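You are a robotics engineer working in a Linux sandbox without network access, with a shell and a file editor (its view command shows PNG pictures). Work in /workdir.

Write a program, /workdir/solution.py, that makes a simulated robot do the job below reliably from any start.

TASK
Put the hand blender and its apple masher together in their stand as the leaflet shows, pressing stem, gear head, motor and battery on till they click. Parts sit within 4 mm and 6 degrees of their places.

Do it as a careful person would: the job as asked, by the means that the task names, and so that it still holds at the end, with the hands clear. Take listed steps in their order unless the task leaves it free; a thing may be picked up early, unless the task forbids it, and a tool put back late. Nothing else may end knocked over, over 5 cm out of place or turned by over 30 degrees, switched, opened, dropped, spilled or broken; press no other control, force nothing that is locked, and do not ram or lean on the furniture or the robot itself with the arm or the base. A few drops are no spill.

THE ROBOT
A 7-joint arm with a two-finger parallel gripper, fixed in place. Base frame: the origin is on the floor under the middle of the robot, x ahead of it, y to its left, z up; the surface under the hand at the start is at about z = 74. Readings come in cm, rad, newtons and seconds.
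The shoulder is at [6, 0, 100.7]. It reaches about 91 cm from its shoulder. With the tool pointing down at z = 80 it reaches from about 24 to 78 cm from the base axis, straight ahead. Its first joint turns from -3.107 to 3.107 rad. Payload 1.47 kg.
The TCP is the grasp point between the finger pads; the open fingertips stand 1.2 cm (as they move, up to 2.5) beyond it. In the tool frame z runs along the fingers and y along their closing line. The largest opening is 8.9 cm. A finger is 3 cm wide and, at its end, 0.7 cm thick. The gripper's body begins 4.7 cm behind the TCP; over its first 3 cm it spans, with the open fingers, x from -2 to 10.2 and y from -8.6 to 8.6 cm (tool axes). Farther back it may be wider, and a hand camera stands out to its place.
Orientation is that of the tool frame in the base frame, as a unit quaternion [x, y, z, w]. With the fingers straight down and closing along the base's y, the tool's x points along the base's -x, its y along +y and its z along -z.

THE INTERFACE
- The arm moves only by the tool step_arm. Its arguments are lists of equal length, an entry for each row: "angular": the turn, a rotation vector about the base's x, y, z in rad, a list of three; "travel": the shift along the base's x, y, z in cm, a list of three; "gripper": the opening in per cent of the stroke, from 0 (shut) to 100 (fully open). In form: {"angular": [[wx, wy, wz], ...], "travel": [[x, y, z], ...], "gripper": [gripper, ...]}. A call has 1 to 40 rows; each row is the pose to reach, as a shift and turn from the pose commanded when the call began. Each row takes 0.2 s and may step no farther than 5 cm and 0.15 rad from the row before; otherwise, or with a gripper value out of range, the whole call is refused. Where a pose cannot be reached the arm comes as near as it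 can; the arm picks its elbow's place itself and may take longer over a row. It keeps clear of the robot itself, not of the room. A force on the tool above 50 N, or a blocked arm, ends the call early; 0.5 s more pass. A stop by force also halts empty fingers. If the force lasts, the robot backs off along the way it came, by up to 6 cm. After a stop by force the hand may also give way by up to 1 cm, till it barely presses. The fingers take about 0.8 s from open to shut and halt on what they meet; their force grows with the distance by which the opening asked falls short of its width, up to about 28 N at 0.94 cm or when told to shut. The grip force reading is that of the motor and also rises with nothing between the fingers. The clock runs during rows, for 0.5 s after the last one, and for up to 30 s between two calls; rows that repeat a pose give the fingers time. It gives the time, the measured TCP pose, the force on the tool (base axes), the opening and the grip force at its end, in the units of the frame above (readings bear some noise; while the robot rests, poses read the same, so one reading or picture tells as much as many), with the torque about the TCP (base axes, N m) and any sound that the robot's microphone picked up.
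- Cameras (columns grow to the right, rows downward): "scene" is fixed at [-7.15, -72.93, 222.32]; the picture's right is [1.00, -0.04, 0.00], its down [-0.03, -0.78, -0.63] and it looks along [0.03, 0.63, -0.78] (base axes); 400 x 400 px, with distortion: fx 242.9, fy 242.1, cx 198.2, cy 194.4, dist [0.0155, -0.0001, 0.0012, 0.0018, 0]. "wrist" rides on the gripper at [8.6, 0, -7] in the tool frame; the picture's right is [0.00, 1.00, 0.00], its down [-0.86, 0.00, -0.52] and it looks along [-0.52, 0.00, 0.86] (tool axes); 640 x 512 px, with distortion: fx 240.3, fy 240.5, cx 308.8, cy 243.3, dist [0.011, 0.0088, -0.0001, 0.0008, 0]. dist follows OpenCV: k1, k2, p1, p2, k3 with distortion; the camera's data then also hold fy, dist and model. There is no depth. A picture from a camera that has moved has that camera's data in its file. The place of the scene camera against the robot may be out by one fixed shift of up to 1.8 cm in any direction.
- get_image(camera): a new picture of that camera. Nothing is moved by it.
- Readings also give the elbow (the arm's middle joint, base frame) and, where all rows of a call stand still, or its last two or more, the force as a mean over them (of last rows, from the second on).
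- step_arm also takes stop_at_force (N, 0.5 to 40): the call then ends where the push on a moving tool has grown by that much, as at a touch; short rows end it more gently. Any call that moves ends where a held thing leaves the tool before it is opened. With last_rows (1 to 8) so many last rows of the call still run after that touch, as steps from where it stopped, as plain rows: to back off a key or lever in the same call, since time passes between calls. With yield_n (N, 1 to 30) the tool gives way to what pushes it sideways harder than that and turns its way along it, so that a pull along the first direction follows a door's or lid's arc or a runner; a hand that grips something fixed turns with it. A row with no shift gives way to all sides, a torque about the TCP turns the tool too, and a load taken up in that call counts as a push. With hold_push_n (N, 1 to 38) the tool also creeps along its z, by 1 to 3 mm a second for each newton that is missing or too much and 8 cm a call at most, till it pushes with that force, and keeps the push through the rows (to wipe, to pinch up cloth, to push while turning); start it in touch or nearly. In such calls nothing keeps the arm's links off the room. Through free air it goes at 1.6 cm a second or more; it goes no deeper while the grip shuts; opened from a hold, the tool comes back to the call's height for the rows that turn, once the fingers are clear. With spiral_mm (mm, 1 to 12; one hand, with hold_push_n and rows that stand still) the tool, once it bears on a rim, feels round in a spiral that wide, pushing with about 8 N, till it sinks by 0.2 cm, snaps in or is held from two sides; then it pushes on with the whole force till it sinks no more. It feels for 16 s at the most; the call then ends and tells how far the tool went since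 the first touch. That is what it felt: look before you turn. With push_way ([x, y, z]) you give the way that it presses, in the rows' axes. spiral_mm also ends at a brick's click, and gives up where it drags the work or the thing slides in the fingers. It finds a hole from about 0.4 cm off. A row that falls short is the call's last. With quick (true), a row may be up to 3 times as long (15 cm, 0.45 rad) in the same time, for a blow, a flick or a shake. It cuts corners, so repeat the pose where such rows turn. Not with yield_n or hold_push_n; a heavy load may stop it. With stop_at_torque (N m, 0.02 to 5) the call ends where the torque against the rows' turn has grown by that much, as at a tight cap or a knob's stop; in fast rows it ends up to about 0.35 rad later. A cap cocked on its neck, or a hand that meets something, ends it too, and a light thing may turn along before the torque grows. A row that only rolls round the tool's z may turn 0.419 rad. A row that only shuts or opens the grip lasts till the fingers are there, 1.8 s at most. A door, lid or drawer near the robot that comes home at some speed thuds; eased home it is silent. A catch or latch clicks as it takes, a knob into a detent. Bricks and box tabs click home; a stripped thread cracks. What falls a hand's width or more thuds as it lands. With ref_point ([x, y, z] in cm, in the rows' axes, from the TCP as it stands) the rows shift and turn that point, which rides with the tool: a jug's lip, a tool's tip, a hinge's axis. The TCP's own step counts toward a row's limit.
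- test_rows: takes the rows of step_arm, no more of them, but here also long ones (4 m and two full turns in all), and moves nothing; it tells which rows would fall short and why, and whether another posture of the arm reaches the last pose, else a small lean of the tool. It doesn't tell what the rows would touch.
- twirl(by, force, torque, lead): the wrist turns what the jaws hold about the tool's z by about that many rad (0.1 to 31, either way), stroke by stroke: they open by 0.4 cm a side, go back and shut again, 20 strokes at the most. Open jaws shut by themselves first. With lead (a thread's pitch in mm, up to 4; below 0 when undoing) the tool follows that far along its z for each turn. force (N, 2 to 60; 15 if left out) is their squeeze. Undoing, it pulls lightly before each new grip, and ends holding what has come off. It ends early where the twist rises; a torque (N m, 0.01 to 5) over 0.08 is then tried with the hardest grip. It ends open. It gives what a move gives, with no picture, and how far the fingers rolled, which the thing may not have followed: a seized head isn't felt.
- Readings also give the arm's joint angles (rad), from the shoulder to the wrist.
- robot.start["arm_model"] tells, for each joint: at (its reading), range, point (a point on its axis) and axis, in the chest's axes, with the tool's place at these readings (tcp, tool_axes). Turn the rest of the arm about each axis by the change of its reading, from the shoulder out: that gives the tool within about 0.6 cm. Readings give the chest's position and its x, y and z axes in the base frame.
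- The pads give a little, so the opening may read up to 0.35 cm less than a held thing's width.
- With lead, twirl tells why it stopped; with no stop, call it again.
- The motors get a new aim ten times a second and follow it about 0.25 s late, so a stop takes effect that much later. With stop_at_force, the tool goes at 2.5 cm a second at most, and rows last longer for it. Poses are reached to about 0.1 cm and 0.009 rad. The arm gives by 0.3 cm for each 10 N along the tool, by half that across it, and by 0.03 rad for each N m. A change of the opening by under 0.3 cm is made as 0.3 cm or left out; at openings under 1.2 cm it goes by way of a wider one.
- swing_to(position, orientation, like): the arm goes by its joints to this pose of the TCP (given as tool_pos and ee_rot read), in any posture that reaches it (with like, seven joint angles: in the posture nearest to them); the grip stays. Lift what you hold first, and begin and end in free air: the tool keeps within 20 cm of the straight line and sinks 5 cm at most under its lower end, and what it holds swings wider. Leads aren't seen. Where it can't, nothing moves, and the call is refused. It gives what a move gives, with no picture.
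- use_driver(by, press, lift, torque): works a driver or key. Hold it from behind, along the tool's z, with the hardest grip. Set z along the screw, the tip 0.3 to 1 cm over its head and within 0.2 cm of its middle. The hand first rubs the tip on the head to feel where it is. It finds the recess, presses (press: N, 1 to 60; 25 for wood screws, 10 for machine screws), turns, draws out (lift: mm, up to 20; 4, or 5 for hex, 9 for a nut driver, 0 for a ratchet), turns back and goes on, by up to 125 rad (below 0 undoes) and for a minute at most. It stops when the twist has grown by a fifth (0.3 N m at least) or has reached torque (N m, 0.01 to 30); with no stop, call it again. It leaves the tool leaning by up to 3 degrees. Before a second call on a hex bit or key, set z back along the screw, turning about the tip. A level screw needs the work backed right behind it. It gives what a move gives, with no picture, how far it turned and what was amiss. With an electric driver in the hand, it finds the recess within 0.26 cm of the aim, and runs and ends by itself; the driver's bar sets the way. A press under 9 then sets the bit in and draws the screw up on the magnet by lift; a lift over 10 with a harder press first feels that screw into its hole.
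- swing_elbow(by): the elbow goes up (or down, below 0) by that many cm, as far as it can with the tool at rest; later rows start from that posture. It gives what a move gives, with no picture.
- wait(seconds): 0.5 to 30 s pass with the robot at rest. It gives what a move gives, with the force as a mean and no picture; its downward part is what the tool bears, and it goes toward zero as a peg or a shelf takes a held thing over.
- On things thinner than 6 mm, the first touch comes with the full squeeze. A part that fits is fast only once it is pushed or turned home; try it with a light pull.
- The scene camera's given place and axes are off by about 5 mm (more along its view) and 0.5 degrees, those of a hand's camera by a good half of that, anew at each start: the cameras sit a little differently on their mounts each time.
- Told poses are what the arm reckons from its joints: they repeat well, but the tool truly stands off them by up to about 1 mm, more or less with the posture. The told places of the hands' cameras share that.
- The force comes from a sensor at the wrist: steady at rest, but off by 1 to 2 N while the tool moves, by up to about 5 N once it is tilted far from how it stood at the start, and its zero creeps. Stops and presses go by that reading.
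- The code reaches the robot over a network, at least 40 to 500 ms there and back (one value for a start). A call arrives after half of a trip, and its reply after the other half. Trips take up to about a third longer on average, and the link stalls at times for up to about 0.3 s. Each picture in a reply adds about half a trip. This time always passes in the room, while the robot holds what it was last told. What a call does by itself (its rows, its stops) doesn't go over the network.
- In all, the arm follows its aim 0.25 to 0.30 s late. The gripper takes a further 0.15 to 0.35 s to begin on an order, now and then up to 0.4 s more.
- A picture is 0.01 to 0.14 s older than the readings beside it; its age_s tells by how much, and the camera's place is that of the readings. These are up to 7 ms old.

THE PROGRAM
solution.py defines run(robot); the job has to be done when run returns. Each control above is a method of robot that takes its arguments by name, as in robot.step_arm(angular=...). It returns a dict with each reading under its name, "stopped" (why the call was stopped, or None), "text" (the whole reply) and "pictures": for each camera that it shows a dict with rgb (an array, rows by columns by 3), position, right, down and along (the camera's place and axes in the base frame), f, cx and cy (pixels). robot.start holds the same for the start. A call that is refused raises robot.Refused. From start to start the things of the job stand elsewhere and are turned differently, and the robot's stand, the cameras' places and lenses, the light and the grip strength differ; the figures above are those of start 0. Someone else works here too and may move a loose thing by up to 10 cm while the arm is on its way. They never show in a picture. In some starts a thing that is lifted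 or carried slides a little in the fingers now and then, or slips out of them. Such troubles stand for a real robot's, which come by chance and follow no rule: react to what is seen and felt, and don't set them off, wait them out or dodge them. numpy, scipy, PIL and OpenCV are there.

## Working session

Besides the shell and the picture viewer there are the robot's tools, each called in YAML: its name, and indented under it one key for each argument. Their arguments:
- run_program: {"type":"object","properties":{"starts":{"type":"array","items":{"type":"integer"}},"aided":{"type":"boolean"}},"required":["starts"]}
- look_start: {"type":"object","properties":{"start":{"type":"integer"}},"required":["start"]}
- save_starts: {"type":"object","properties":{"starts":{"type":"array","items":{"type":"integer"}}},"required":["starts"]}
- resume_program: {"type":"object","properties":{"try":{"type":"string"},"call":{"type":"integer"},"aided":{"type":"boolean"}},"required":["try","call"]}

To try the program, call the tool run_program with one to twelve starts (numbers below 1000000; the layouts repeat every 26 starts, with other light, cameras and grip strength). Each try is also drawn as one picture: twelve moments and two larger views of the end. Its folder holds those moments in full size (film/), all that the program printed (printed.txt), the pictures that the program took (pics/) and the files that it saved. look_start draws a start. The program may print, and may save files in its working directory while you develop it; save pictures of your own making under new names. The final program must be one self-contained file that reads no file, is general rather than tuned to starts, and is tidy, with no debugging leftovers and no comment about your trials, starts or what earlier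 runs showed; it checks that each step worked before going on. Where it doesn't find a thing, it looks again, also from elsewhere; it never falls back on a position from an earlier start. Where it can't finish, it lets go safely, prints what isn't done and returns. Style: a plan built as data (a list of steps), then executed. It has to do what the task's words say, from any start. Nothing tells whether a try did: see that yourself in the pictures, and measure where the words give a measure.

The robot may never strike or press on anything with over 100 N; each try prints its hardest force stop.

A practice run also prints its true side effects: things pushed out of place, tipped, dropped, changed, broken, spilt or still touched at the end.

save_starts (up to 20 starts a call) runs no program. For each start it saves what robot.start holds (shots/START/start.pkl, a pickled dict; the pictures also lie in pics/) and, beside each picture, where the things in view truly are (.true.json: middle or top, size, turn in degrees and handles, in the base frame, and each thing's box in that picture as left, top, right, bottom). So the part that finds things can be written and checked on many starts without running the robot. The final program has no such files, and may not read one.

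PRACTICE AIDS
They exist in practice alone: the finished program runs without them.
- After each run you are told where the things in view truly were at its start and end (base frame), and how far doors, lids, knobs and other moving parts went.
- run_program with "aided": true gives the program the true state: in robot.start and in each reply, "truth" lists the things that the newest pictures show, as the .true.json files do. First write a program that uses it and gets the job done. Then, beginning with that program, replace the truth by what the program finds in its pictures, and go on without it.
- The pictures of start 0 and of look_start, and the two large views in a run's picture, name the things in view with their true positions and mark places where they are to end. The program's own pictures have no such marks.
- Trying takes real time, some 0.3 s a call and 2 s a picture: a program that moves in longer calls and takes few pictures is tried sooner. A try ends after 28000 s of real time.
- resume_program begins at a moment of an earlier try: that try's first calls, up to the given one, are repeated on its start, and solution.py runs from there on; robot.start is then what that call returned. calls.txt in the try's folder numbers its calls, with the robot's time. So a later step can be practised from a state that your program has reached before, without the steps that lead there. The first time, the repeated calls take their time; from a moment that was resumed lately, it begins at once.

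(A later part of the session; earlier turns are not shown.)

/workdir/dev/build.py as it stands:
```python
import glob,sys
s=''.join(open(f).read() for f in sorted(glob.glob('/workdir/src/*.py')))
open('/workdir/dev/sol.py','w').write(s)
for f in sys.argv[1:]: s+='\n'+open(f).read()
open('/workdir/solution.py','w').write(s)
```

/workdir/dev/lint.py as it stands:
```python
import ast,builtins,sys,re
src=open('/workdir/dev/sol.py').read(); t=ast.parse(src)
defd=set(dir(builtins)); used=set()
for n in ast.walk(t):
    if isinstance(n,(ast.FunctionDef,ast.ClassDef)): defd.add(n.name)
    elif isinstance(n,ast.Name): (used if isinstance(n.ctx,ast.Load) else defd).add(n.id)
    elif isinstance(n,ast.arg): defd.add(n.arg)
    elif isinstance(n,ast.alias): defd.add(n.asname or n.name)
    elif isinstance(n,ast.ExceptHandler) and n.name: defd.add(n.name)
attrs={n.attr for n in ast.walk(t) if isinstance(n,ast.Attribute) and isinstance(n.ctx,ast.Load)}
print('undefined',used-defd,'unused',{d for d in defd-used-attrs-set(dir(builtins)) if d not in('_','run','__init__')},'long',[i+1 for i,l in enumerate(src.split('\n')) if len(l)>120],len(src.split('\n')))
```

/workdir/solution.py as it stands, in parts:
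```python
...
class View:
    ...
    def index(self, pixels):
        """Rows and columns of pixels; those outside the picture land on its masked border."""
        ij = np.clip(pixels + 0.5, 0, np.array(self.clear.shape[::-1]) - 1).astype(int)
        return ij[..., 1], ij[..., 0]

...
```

View /tmp/cases.png

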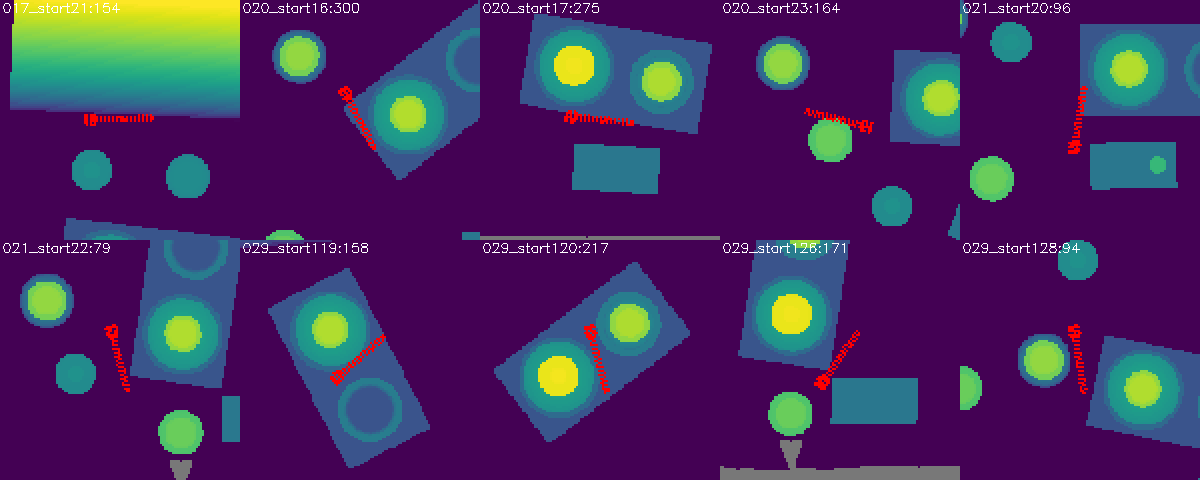

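```bash
cd /workdir && python3 dev/build.py && python3 dev/lint.py && rm -rf dev/snap/src034 && cp -r src dev/snap/src034 && md5sum solution.py && tail -5 solution.py
```

```text
undefined set() unused set() long [] 1839
41a5b7b34d98d1170f82660e0ff2acac  solution.py
    except (Trouble, Hopeless) as trouble:
        print(trouble)
    job.withdraw()
    left = [f"{step.part} onto {step.onto}" for step in PLAN if step.part not in job.done]
    print("Not done: " + ", ".join(left) if left else "The blender and the masher are assembled.")
```

run_program:
  starts: [130,131,132,133,135,136,137,138,139,140,141,160]

```text
start 130: the program ran to its end; ended at 388 s after 162 calls; force stops 0; side effects: none; picture: runs/034_start130/film.png
truly, at the start (base frame, cm): blender stand middle [54.9, 1.3, 75.9], turned -82.0 degrees; mashing cage middle [40.3, 9.1, 75.8], turned 74.0 degrees; mashing paddle middle [31.4, 23.8, 75.7], turned -137.0 degrees; drive rod middle [38.3, -4.9, 78.7], turned 75.0 degrees; blending foot middle [63.3, 19.9, 81.0], turned -40.0 degrees; drive rod middle [36.7, -10.7, 78.7], turned 75.0 degrees; masher stem middle [60.2, -26.7, 79.6], turned 118.0 degrees; gear head middle [41.3, 23.8, 76.6], turned -24.0 degrees; motor unit middle [59.4, 29.5, 80.0], turned 45.0 degrees; battery pack middle [49.3, -15.9, 76.3], turned -33.0 degrees; rod holder middle [37.5, -7.8, 75.6], turned -105.0 degrees; screw band middle [36.8, 38.9, 75.0], turned 90.0 degrees; screw band middle [45.5, 38.3, 75.0], turned 90.0 degrees
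truly, at the end (base frame, cm): blender stand middle [55.0, 1.3, 75.9], turned -82.0 degrees; mashing cage middle [54.4, 6.4, 77.2], turned 68.0 degrees; blending foot middle [55.9, -4.5, 82.4], turned -85.0 degrees; masher stem middle [54.4, 6.4, 84.1], turned 118.0 degrees; gear head middle [54.3, 6.4, 90.7], turned -18.0 degrees; motor unit middle [55.9, -4.5, 93.9], turned -83.0 degrees; battery pack middle [55.9, -4.5, 101.1], turned -33.0 degrees; rod holder middle [37.5, -7.9, 75.6], turned -105.0 degrees
The blender and the masher are assembled.

start 131: the program ran to its end; ended at 394 s after 173 calls; force stops 0; side effects: none; picture: runs/034_start131/film.png
truly, at the start (base frame, cm): blender stand middle [48.4, -3.2, 75.9], turned -85.0 degrees; mashing cage middle [48.1, -21.1, 75.8], turned 99.0 degrees; mashing paddle middle [34.3, 11.1, 75.7], turned 151.0 degrees; drive rod middle [37.2, -11.9, 78.7], turned 75.0 degrees; blending foot middle [63.3, 25.2, 81.0], turned -82.0 degrees; drive rod middle [35.7, -17.7, 78.7], turned 75.0 degrees; masher stem middle [60.7, -22.3, 79.6], turned -11.0 degrees; gear head middle [51.5, 17.4, 76.6], turned 98.0 degrees; motor unit middle [43.7, 22.1, 80.0], turned 79.0 degrees; battery pack middle [41.1, -34.0, 76.3], turned 84.0 degrees; rod holder middle [36.4, -14.8, 75.6], turned -105.0 degrees; screw band middle [45.5, 33.3, 75.0], turned 90.0 degrees; leaflet middle [80.0, -1.0, 87.3], turned -88.0 degrees; screw band middle [54.2, 33.9, 75.0], turned 90.0 degrees; screw band middle [36.8, 33.9, 75.0], turned 90.0 degrees; screw band middle [62.9, 33.3, 75.0], turned 90.0 degrees
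truly, at the end (base frame, cm): blender stand middle [48.4, -3.3, 75.9], turned -85.0 degrees; mashing cage middle [48.1, 1.9, 77.2], turned 121.0 degrees; blending foot middle [48.8, -9.1, 82.4], turned -80.0 degrees; masher stem middle [48.1, 1.9, 84.1], turned -7.0 degrees; gear head middle [48.1, 1.9, 90.7], turned 94.0 degrees; motor unit middle [48.8, -9.1, 93.9], turned -86.0 degrees; battery pack middle [48.8, -9.1, 101.1], turned 79.0 degrees; rod holder middle [36.4, -14.8, 75.6], turned -105.0 degrees
stem: it has moved
stem: the stem is not where it was
The blender and the masher are assembled.

start 132: the program ran to its end; ended at 436 s after 160 calls; force stops 0; side effects: none; picture: runs/034_start132/film.png
truly, at the start (base frame, cm): blender stand middle [53.9, -6.2, 75.9], turned -78.0 degrees; mashing cage middle [48.1, -26.8, 75.8], turned 38.0 degrees; mashing paddle middle [48.0, 21.7, 75.7], turned 109.0 degrees; blending foot middle [66.2, 4.2, 81.0], turned 176.0 degrees; masher stem middle [62.5, -32.0, 79.6], turned -21.0 degrees; gear head middle [34.4, 5.0, 76.6], turned -117.0 degrees; motor unit middle [50.7, 12.3, 80.0], turned -89.0 degrees; battery pack middle [37.1, -26.0, 76.3], turned -33.0 degrees; screw band middle [45.5, 33.3, 75.0], turned 90.0 degrees; screw band middle [36.8, 33.9, 75.0], turned 90.0 degrees; screw band middle [54.2, 33.9, 75.0], turned 90.0 degrees; glass lid middle [46.9, 43.3, 75.4], turned 90.0 degrees; glass lid middle [39.1, 43.3, 75.4], turned 90.0 degrees; glass lid middle [54.7, 43.3, 75.4], turned 90.0 degrees; lid board middle [50.8, 43.3, 74.4], turned 90.0 degrees; screw band middle [62.9, 33.3, 75.0], turned 90.0 degrees
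truly, at the end (base frame, cm): blender stand middle [53.9, -6.1, 75.9], turned -78.0 degrees; mashing cage middle [53.0, -1.0, 77.2], turned 56.0 degrees; blending foot middle [55.1, -11.8, 82.4], turned 148.0 degrees; masher stem middle [53.0, -1.0, 84.1], turned -20.0 degrees; gear head middle [53.0, -1.0, 90.7], turned -121.0 degrees; motor unit middle [55.1, -11.8, 93.9], turned -78.0 degrees; battery pack middle [55.1, -11.8, 101.1], turned -39.0 degrees; rod holder middle [38.9, -14.1, 75.6], turned -91.0 degrees
The blender and the masher are assembled.

start 133: the program ran to its end; ended at 433 s after 167 calls; force stops 0; side effects: none; picture: runs/034_start133/film.png
truly, at the start (base frame, cm): blender stand middle [62.9, -8.1, 75.9], turned 58.0 degrees; mashing cage middle [59.2, -30.3, 75.8], turned -11.0 degrees; mashing paddle middle [44.8, 1.0, 75.7], turned 37.0 degrees; drive rod middle [44.6, -15.8, 78.7], turned 106.0 degrees; blending foot middle [72.6, 15.3, 81.0], turned 34.0 degrees; drive rod middle [46.3, -21.5, 78.7], turned 106.0 degrees; masher stem middle [74.1, -35.1, 79.6], turned 64.0 degrees; gear head middle [51.3, 16.2, 76.6], turned -138.0 degrees; motor unit middle [61.7, 12.7, 80.0], turned 52.0 degrees; battery pack middle [44.5, -31.6, 76.3], turned -159.0 degrees; screw band middle [46.8, 28.9, 75.0], turned 90.0 degrees; screw band middle [55.5, 28.3, 75.0], turned 90.0 degrees; screw band middle [64.2, 28.9, 75.0], turned 90.0 degrees; rod holder middle [45.4, -18.6, 75.6], turned -74.0 degrees; glass lid middle [49.1, 38.3, 75.4], turned 90.0 degrees; glass lid middle [56.9, 38.3, 75.4], turned 90.0 degrees
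truly, at the end (base frame, cm): blender stand middle [62.9, -8.1, 75.9], turned 58.0 degrees; mashing cage middle [60.4, -12.5, 77.2], turned -13.0 degrees; blending foot middle [65.9, -3.2, 82.4], turned 35.0 degrees; masher stem middle [60.4, -12.5, 84.1], turned 114.0 degrees; gear head middle [60.3, -12.5, 90.7], turned -164.0 degrees; motor unit middle [65.9, -3.2, 93.9], turned 60.0 degrees; battery pack middle [65.9, -3.2, 101.1], turned -166.0 degrees; rod holder middle [45.4, -18.6, 75.6], turned -74.0 degrees
The blender and the masher are assembled.

start 135: the program ran to its end; ended at 375 s after 164 calls; force stops 0; side effects: none; picture: runs/034_start135/film.png
truly, at the start (base frame, cm): blender stand middle [50.7, -7.6, 75.9], turned 92.0 degrees; mashing cage middle [48.7, -26.3, 75.8], turned 137.0 degrees; mashing paddle middle [47.2, 28.1, 75.7], turned 16.0 degrees; drive rod middle [38.1, 2.5, 78.7], turned 89.0 degrees; blending foot middle [64.4, 6.2, 81.0], turned 56.0 degrees; drive rod middle [38.0, -3.5, 78.7], turned 89.0 degrees; masher stem middle [64.0, -11.7, 79.6], turned 7.0 degrees; gear head middle [60.0, 27.5, 76.6], turned -81.0 degrees; motor unit middle [52.6, 19.3, 80.0], turned -107.0 degrees; battery pack middle [34.5, -15.4, 76.3], turned -10.0 degrees; rod holder middle [38.0, -0.5, 75.6], turned -91.0 degrees; screw band middle [45.5, 38.3, 75.0], turned 90.0 degrees; leaflet middle [80.7, 5.9, 87.3], turned -88.0 degrees; screw band middle [36.8, 38.9, 75.0], turned 90.0 degrees; screw band middle [54.2, 38.9, 75.0], turned 90.0 degrees; screw band middle [62.9, 38.3, 75.0], turned 90.0 degrees
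truly, at the end (base frame, cm): blender stand middle [50.7, -7.6, 75.9], turned 92.0 degrees; mashing cage middle [51.0, -12.8, 77.2], turned 113.0 degrees; blending foot middle [50.5, -1.8, 82.4], turned 56.0 degrees; masher stem middle [51.0, -12.8, 84.1], turned 4.0 degrees; gear head middle [51.0, -12.8, 90.7], turned -87.0 degrees; motor unit middle [50.5, -1.8, 93.9], turned 92.0 degrees; battery pack middle [50.5, -1.8, 101.1], turned -10.0 degrees; rod holder middle [38.0, -0.5, 75.6], turned -91.0 degrees
The blender and the masher are assembled.

start 136: the program ran to its end; ended at 451 s after 180 calls; force stops 0; side effects: none; picture: runs/034_start136/film.png
truly, at the start (base frame, cm): blender stand middle [59.5, 9.7, 75.9], turned -85.0 degrees; mashing cage middle [54.9, -12.2, 75.8], turned -66.0 degrees; mashing paddle middle [50.0, 28.0, 75.7], turned -125.0 degrees; drive rod middle [45.0, 9.2, 78.7], turned 114.0 degrees; blending foot middle [72.5, 22.5, 81.0], turned 95.0 degrees; drive rod middle [47.5, 3.8, 78.7], turned 114.0 degrees; masher stem middle [72.9, -8.7, 79.6], turned 124.0 degrees; gear head middle [72.5, 14.2, 76.6], turned -21.0 degrees; motor unit middle [51.0, 39.7, 80.0], turned 168.0 degrees; battery pack middle [74.5, 5.9, 76.3], turned -20.0 degrees; screw band middle [46.8, 48.9, 75.0], turned 90.0 degrees; rod holder middle [46.3, 6.5, 75.6], turned -66.0 degrees; screw band middle [55.5, 48.3, 75.0], turned 90.0 degrees; glass lid middle [49.1, 58.3, 75.4], turned 90.0 degrees
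truly, at the end (base frame, cm): blender stand middle [59.5, 9.7, 75.9], turned -85.0 degrees; mashing cage middle [59.2, 14.9, 77.2], turned -63.0 degrees; blending foot middle [60.0, 3.8, 82.4], turned -107.0 degrees; masher stem middle [59.2, 14.9, 84.1], turned 128.0 degrees; gear head middle [59.2, 14.9, 90.7], turned -17.0 degrees; motor unit middle [60.0, 3.8, 93.9], turned -89.0 degrees; battery pack middle [60.0, 3.8, 101.1], turned -25.0 degrees; rod holder middle [46.3, 6.5, 75.6], turned -66.0 degrees
foot: it does not go in
The blender and the masher are assembled.

start 137: the program ran to its end; ended at 453 s after 163 calls; force stops 0; side effects: none; picture: runs/034_start137/film.png
truly, at the start (base frame, cm): blender stand middle [64.2, 8.1, 75.9], turned 158.0 degrees; mashing cage middle [48.2, -10.0, 75.8], turned -163.0 degrees; mashing paddle middle [48.5, 29.9, 75.7], turned -69.0 degrees; drive rod middle [44.3, 10.7, 78.7], turned 81.0 degrees; blending foot middle [43.6, 40.4, 81.0], turned 85.0 degrees; drive rod middle [43.4, 4.8, 78.7], turned 81.0 degrees; masher stem middle [72.9, -9.4, 79.6], turned 52.0 degrees; gear head middle [43.8, 18.7, 76.6], turned -81.0 degrees; motor unit middle [71.0, 24.5, 80.0], turned -52.0 degrees; battery pack middle [62.1, -15.1, 76.3], turned 58.0 degrees; screw band middle [46.8, 48.9, 75.0], turned 90.0 degrees; screw band middle [55.5, 48.3, 75.0], turned 90.0 degrees; rod holder middle [43.8, 7.7, 75.6], turned -99.0 degrees; screw band middle [64.2, 48.9, 75.0], turned 90.0 degrees; glass lid middle [49.1, 58.3, 75.4], turned 90.0 degrees; glass lid middle [56.9, 58.3, 75.4], turned 90.0 degrees
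truly, at the end (base frame, cm): blender stand middle [64.2, 8.1, 75.9], turned 158.0 degrees; mashing cage middle [69.1, 6.1, 77.2], turned -157.0 degrees; blending foot middle [59.0, 10.3, 82.4], turned 163.0 degrees; masher stem middle [69.1, 6.1, 84.1], turned 49.0 degrees; gear head middle [69.1, 6.1, 90.7], turned -82.0 degrees; motor unit middle [59.0, 10.3, 93.9], turned 159.0 degrees; battery pack middle [59.0, 10.3, 101.1], turned 63.0 degrees; rod holder middle [43.8, 7.7, 75.6], turned -99.0 degrees
The blender and the masher are assembled.

start 138: the program ran to its end; ended at 441 s after 160 calls; force stops 0; side effects: none; picture: runs/034_start138/film.png
truly, at the start (base frame, cm): blender stand middle [56.4, 0.0, 75.9], turned -83.0 degrees; mashing cage middle [69.0, 7.2, 75.8], turned -4.0 degrees; mashing paddle middle [41.0, 26.6, 75.7], turned 2.0 degrees; drive rod middle [42.8, -5.1, 78.7], turned 99.0 degrees; blending foot middle [60.8, 20.4, 81.0], turned 26.0 degrees; drive rod middle [43.8, -11.1, 78.7], turned 99.0 degrees; masher stem middle [64.2, -23.0, 79.6], turned 175.0 degrees; gear head middle [52.1, 19.4, 76.6], turned 71.0 degrees; motor unit middle [44.6, 8.1, 80.0], turned -15.0 degrees; battery pack middle [46.7, -27.0, 76.3], turned 167.0 degrees; rod holder middle [43.3, -8.1, 75.6], turned -81.0 degrees; screw band middle [50.5, 38.3, 75.0], turned 90.0 degrees; screw band middle [41.8, 38.9, 75.0], turned 90.0 degrees; screw band middle [59.2, 38.9, 75.0], turned 90.0 degrees; leaflet middle [86.1, 5.5, 87.3], turned -91.0 degrees; screw band middle [67.9, 38.3, 75.0], turned 90.0 degrees
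truly, at the end (base frame, cm): blender stand middle [56.4, 0.0, 75.9], turned -83.0 degrees; mashing cage middle [55.8, 5.1, 77.2], turned -132.0 degrees; blending foot middle [57.1, -5.9, 82.4], turned -24.0 degrees; masher stem middle [55.8, 5.1, 84.1], turned 168.0 degrees; gear head middle [55.8, 5.1, 90.7], turned 9.0 degrees; motor unit middle [57.1, -5.9, 93.9], turned -82.0 degrees; battery pack middle [57.1, -5.9, 101.1], turned 173.0 degrees; rod holder middle [43.3, -8.1, 75.6], turned -81.0 degrees
The blender and the masher are assembled.

start 139: the program ran to its end; ended at 421 s after 163 calls; force stops 0; side effects: none; picture: runs/034_start139/film.png
truly, at the start (base frame, cm): blender stand middle [54.8, -6.7, 75.9], turned 172.0 degrees; mashing cage middle [48.1, -22.5, 75.8], turned 98.0 degrees; mashing paddle middle [46.1, 7.1, 75.7], turned -97.0 degrees; drive rod middle [36.2, -7.5, 78.7], turned 77.0 degrees; blending foot middle [60.3, 6.5, 81.0], turned 47.0 degrees; drive rod middle [34.9, -13.3, 78.7], turned 77.0 degrees; masher stem middle [75.7, -32.6, 79.6], turned -12.0 degrees; gear head middle [35.2, 18.4, 76.6], turned -1.0 degrees; motor unit middle [51.9, 18.1, 80.0], turned 20.0 degrees; battery pack middle [59.5, -28.4, 76.3], turned 91.0 degrees; screw band middle [36.8, 33.9, 75.0], turned 90.0 degrees; screw band middle [45.5, 33.3, 75.0], turned 90.0 degrees; rod holder middle [35.5, -10.4, 75.6], turned -103.0 degrees; screw band middle [54.2, 33.9, 75.0], turned 90.0 degrees; glass lid middle [39.1, 43.3, 75.4], turned 90.0 degrees; glass lid middle [46.9, 43.3, 75.4], turned 90.0 degrees
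truly, at the end (base frame, cm): blender stand middle [54.8, -6.7, 75.9], turned 172.0 degrees; mashing cage middle [60.0, -7.5, 77.2], turned 105.0 degrees; blending foot middle [49.0, -5.9, 82.4], turned -42.0 degrees; masher stem middle [60.0, -7.5, 84.1], turned -63.0 degrees; gear head middle [60.0, -7.5, 90.7], turned 6.0 degrees; motor unit middle [49.0, -5.9, 93.9], turned 171.0 degrees; battery pack middle [49.0, -5.9, 101.1], turned 83.0 degrees; rod holder middle [35.5, -10.4, 75.6], turned -103.0 degrees
The blender and the masher are assembled.

start 140: the program ran to its end; ended at 444 s after 171 calls; force stops 0; side effects: none; picture: runs/034_start140/film.png
truly, at the start (base frame, cm): blender stand middle [48.3, 4.4, 75.9], turned -16.0 degrees; mashing cage middle [57.2, -23.5, 75.8], turned 149.0 degrees; mashing paddle middle [44.6, 19.3, 75.7], turned -167.0 degrees; drive rod middle [42.2, -18.1, 78.7], turned 75.0 degrees; blending foot middle [58.8, -10.9, 81.0], turned 170.0 degrees; drive rod middle [40.6, -23.9, 78.7], turned 75.0 degrees; masher stem middle [65.1, -36.5, 79.6], turned 149.0 degrees; gear head middle [65.7, 3.3, 76.6], turned -15.0 degrees; motor unit middle [69.7, -5.8, 80.0], turned 134.0 degrees; battery pack middle [67.2, -18.0, 76.3], turned 89.0 degrees; rod holder middle [41.4, -21.0, 75.6], turned -105.0 degrees
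truly, at the end (base frame, cm): blender stand middle [48.3, 4.4, 75.9], turned -16.0 degrees; mashing cage middle [43.4, 5.7, 77.2], turned 137.0 degrees; blending foot middle [53.9, 2.9, 82.4], turned 163.0 degrees; masher stem middle [43.4, 5.7, 84.1], turned 154.0 degrees; gear head middle [43.4, 5.7, 90.7], turned -12.0 degrees; motor unit middle [53.9, 2.9, 93.9], turned -15.0 degrees; battery pack middle [53.9, 2.9, 101.1], turned 95.0 degrees
battery: it has moved
battery: it has moved
The blender and the masher are assembled.

start 141: the program ran to its end; ended at 375 s after 164 calls; force stops 0; side effects: none; picture: runs/034_start141/film.png
truly, at the start (base frame, cm): blender stand middle [49.6, -1.2, 75.9], turned 102.0 degrees; mashing cage middle [44.3, -26.9, 75.8], turned 31.0 degrees; mashing paddle middle [39.2, 18.6, 75.7], turned -39.0 degrees; drive rod middle [34.4, -11.8, 78.7], turned 92.0 degrees; blending foot middle [62.7, 14.8, 81.0], turned -56.0 degrees; drive rod middle [34.6, -17.8, 78.7], turned 92.0 degrees; masher stem middle [68.0, -28.9, 79.6], turned 40.0 degrees; gear head middle [34.2, 1.6, 76.6], turned 114.0 degrees; motor unit middle [51.7, 25.4, 80.0], turned 65.0 degrees; battery pack middle [65.6, -12.9, 76.3], turned -177.0 degrees; rod holder middle [34.5, -14.8, 75.6], turned -88.0 degrees; leaflet middle [82.7, 7.6, 87.3], turned -92.0 degrees
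truly, at the end (base frame, cm): blender stand middle [49.6, -1.2, 75.9], turned 102.0 degrees; mashing cage middle [50.7, -6.3, 77.2], turned 39.0 degrees; blending foot middle [48.4, 4.4, 82.4], turned -25.0 degrees; masher stem middle [50.7, -6.3, 84.1], turned 47.0 degrees; gear head middle [50.7, -6.3, 90.7], turned 118.0 degrees; motor unit middle [48.4, 4.4, 93.9], turned 104.0 degrees; battery pack middle [48.4, 4.4, 101.1], turned -173.0 degrees; rod holder middle [34.5, -14.8, 75.6], turned -88.0 degrees
The blender and the masher are assembled.

start 160: the program ran to its end; ended at 398 s after 162 calls; force stops 0; side effects: none; picture: runs/034_start160/film.png
truly, at the start (base frame, cm): blender stand middle [72.0, 15.9, 75.9], turned -89.0 degrees; mashing cage middle [47.1, -10.0, 75.8], turned 48.0 degrees; mashing paddle middle [47.3, 20.7, 75.7], turned 38.0 degrees; drive rod middle [51.4, 7.7, 78.7], turned 76.0 degrees; blending foot middle [68.3, 38.7, 81.0], turned -48.0 degrees; drive rod middle [50.0, 1.9, 78.7], turned 76.0 degrees; masher stem middle [64.8, -4.3, 79.6], turned -80.0 degrees; gear head middle [55.9, 28.9, 76.6], turned -53.0 degrees; motor unit middle [57.6, 38.2, 80.0], turned -146.0 degrees; battery pack middle [59.2, 15.0, 76.3], turned 35.0 degrees; rod holder middle [50.7, 4.8, 75.6], turned -104.0 degrees
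truly, at the end (base frame, cm): blender stand middle [72.0, 15.9, 75.9], turned -89.0 degrees; mashing cage middle [72.1, 21.1, 77.2], turned 47.0 degrees; blending foot middle [72.1, 10.1, 82.4], turned -42.0 degrees; masher stem middle [72.1, 21.1, 84.1], turned -79.0 degrees; gear head middle [72.1, 21.1, 90.7], turned -75.0 degrees; motor unit middle [72.1, 10.1, 93.9], turned -90.0 degrees; battery pack middle [72.1, 10.1, 101.1], turned 106.0 degrees; rod holder middle [50.6, 4.8, 75.6], turned -103.0 degrees
The blender and the masher are assembled.
```

```bash
cd /workdir && cat > /tmp/m.py <<'EOF'
import numpy as np
D={130:(55.0,1.3,-82,54.4,6.4,55.9,-4.5),131:(48.4,-3.3,-85,48.1,1.9,48.8,-9.1),132:(53.9,-6.1,-78,53.0,-1.0,55.1,-11.8),133:(62.9,-8.1,58,60.4,-12.5,65.9,-3.2),
135:(50.7,-7.6,92,51.0,-12.8,50.5,-1.8),136:(59.5,9.7,-85,59.2,14.9,60.0,3.8),137:(64.2,8.1,158,69.1,6.1,59.0,10.3),138:(56.4,0,-83,55.8,5.1,57.1,-5.9),
139:(54.8,-6.7,172,60.0,-7.5,49.0,-5.9),140:(48.3,4.4,-16,43.4,5.7,53.9,2.9),141:(49.6,-1.2,102,50.7,-6.3,48.4,4.4),160:(72,15.9,-89,72.1,21.1,72.1,10.1)}
for s,(x,y,a,cx,cy,fx,fy) in D.items():
    u=np.array([np.cos(np.radians(a)),np.sin(np.radians(a))]); p=np.array([x,y])
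    print(s,'masher off mm %.1f'%(10*np.linalg.norm(p-5.2*u-[cx,cy])),'blender off mm %.1f'%(10*np.linalg.norm(p+5.8*u-[fx,fy])))
EOF
python3 /tmp/m.py; ls runs/034_start136 runs/034_start136/film; sed -n 95,125p runs/034_start136/calls.txt | cut -c1-200
```

```text
130 masher off mm 1.3 blender off mm 1.1
131 masher off mm 1.5 blender off mm 1.1
132 masher off mm 1.8 blender off mm 0.3
133 masher off mm 2.6 blender off mm 0.8
135 masher off mm 1.2 blender off mm 0.0
136 masher off mm 1.5 blender off mm 1.2
137 masher off mm 0.9 blender off mm 1.8
138 masher off mm 0.7 blender off mm 1.4
139 masher off mm 0.9 blender off mm 0.6
140 masher off mm 1.7 blender off mm 1.0
141 masher off mm 0.2 blender off mm 0.7
160 masher off mm 1.9 blender off mm 0.0
runs/034_start136:
calls.txt
film
film.png
pics
printed.txt
solution.py

runs/034_start136/film:
00_0s.png
01_19s.png
02_61s.png
03_82s.png
04_109s.png
05_139s.png
06_175s.png
07_221s.png
08_260s.png
09_316s.png
10_395s.png
11_451s.png
95 232.8 s step_arm
96 234.6 s step_arm
97 234.8 s get_image
98 240.0 s step_arm
99 240.2 s get_image
100 243.2 s step_arm
101 243.4 s get_image
102 247.1 s step_arm
103 248.9 s step_arm
104 254.7 s step_arm
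105 254.9 s get_image
106 260.0 s step_arm
107 260.2 s get_image
108 263.1 s step_arm
109 265.9 s step_arm
110 283.0 s step_arm
111 285.8 s step_arm
112 286.7 s step_arm
113 288.3 s step_arm
114 288.6 s get_image
115 293.9 s step_arm
116 294.1 s get_image
117 299.3 s step_arm
118 299.6 s get_image
119 304.8 s step_arm
120 305.0 s get_image
121 312.3 s step_arm
122 312.6 s get_image
123 315.6 s step_arm
124 315.9 s get_image
125 319.2 s step_arm
```

View /workdir/runs/034_start136/film.png

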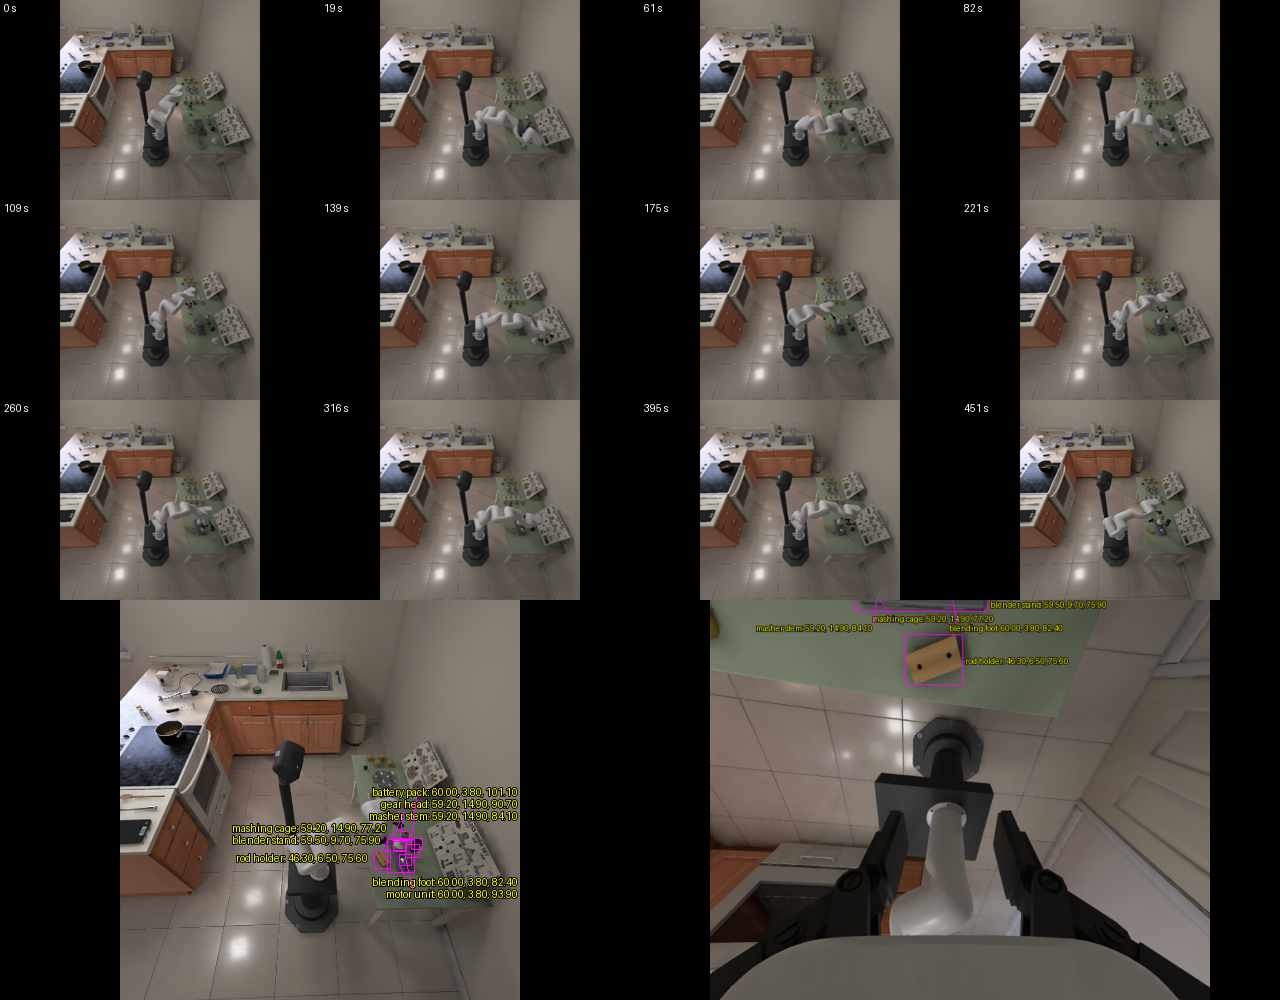

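```bash
cd /workdir && md5sum solution.py && python3 - <<'EOF'
import glob,numpy as np
from PIL import Image
d='runs/034_start136'
calls=[int(l.split()[0]) for l in open(d+'/calls.txt') if 'get_image' in l]
F=sorted(glob.glob(d+'/pics/*wrist.png'),key=lambda f:int(f.split('/')[-1].split('_')[0]))[1:]
ims=[np.clip(np.array(Image.open(F[calls.index(n)]).convert('RGB'))[90:400,200:420]*1.7,0,255).astype('uint8') for n in (105,107,114,122,124)]
Image.fromarray(np.hstack(ims)).resize((1650,465)).save('/tmp/foot136.png')
EOF
```

```text
41a5b7b34d98d1170f82660e0ff2acac  solution.py
```

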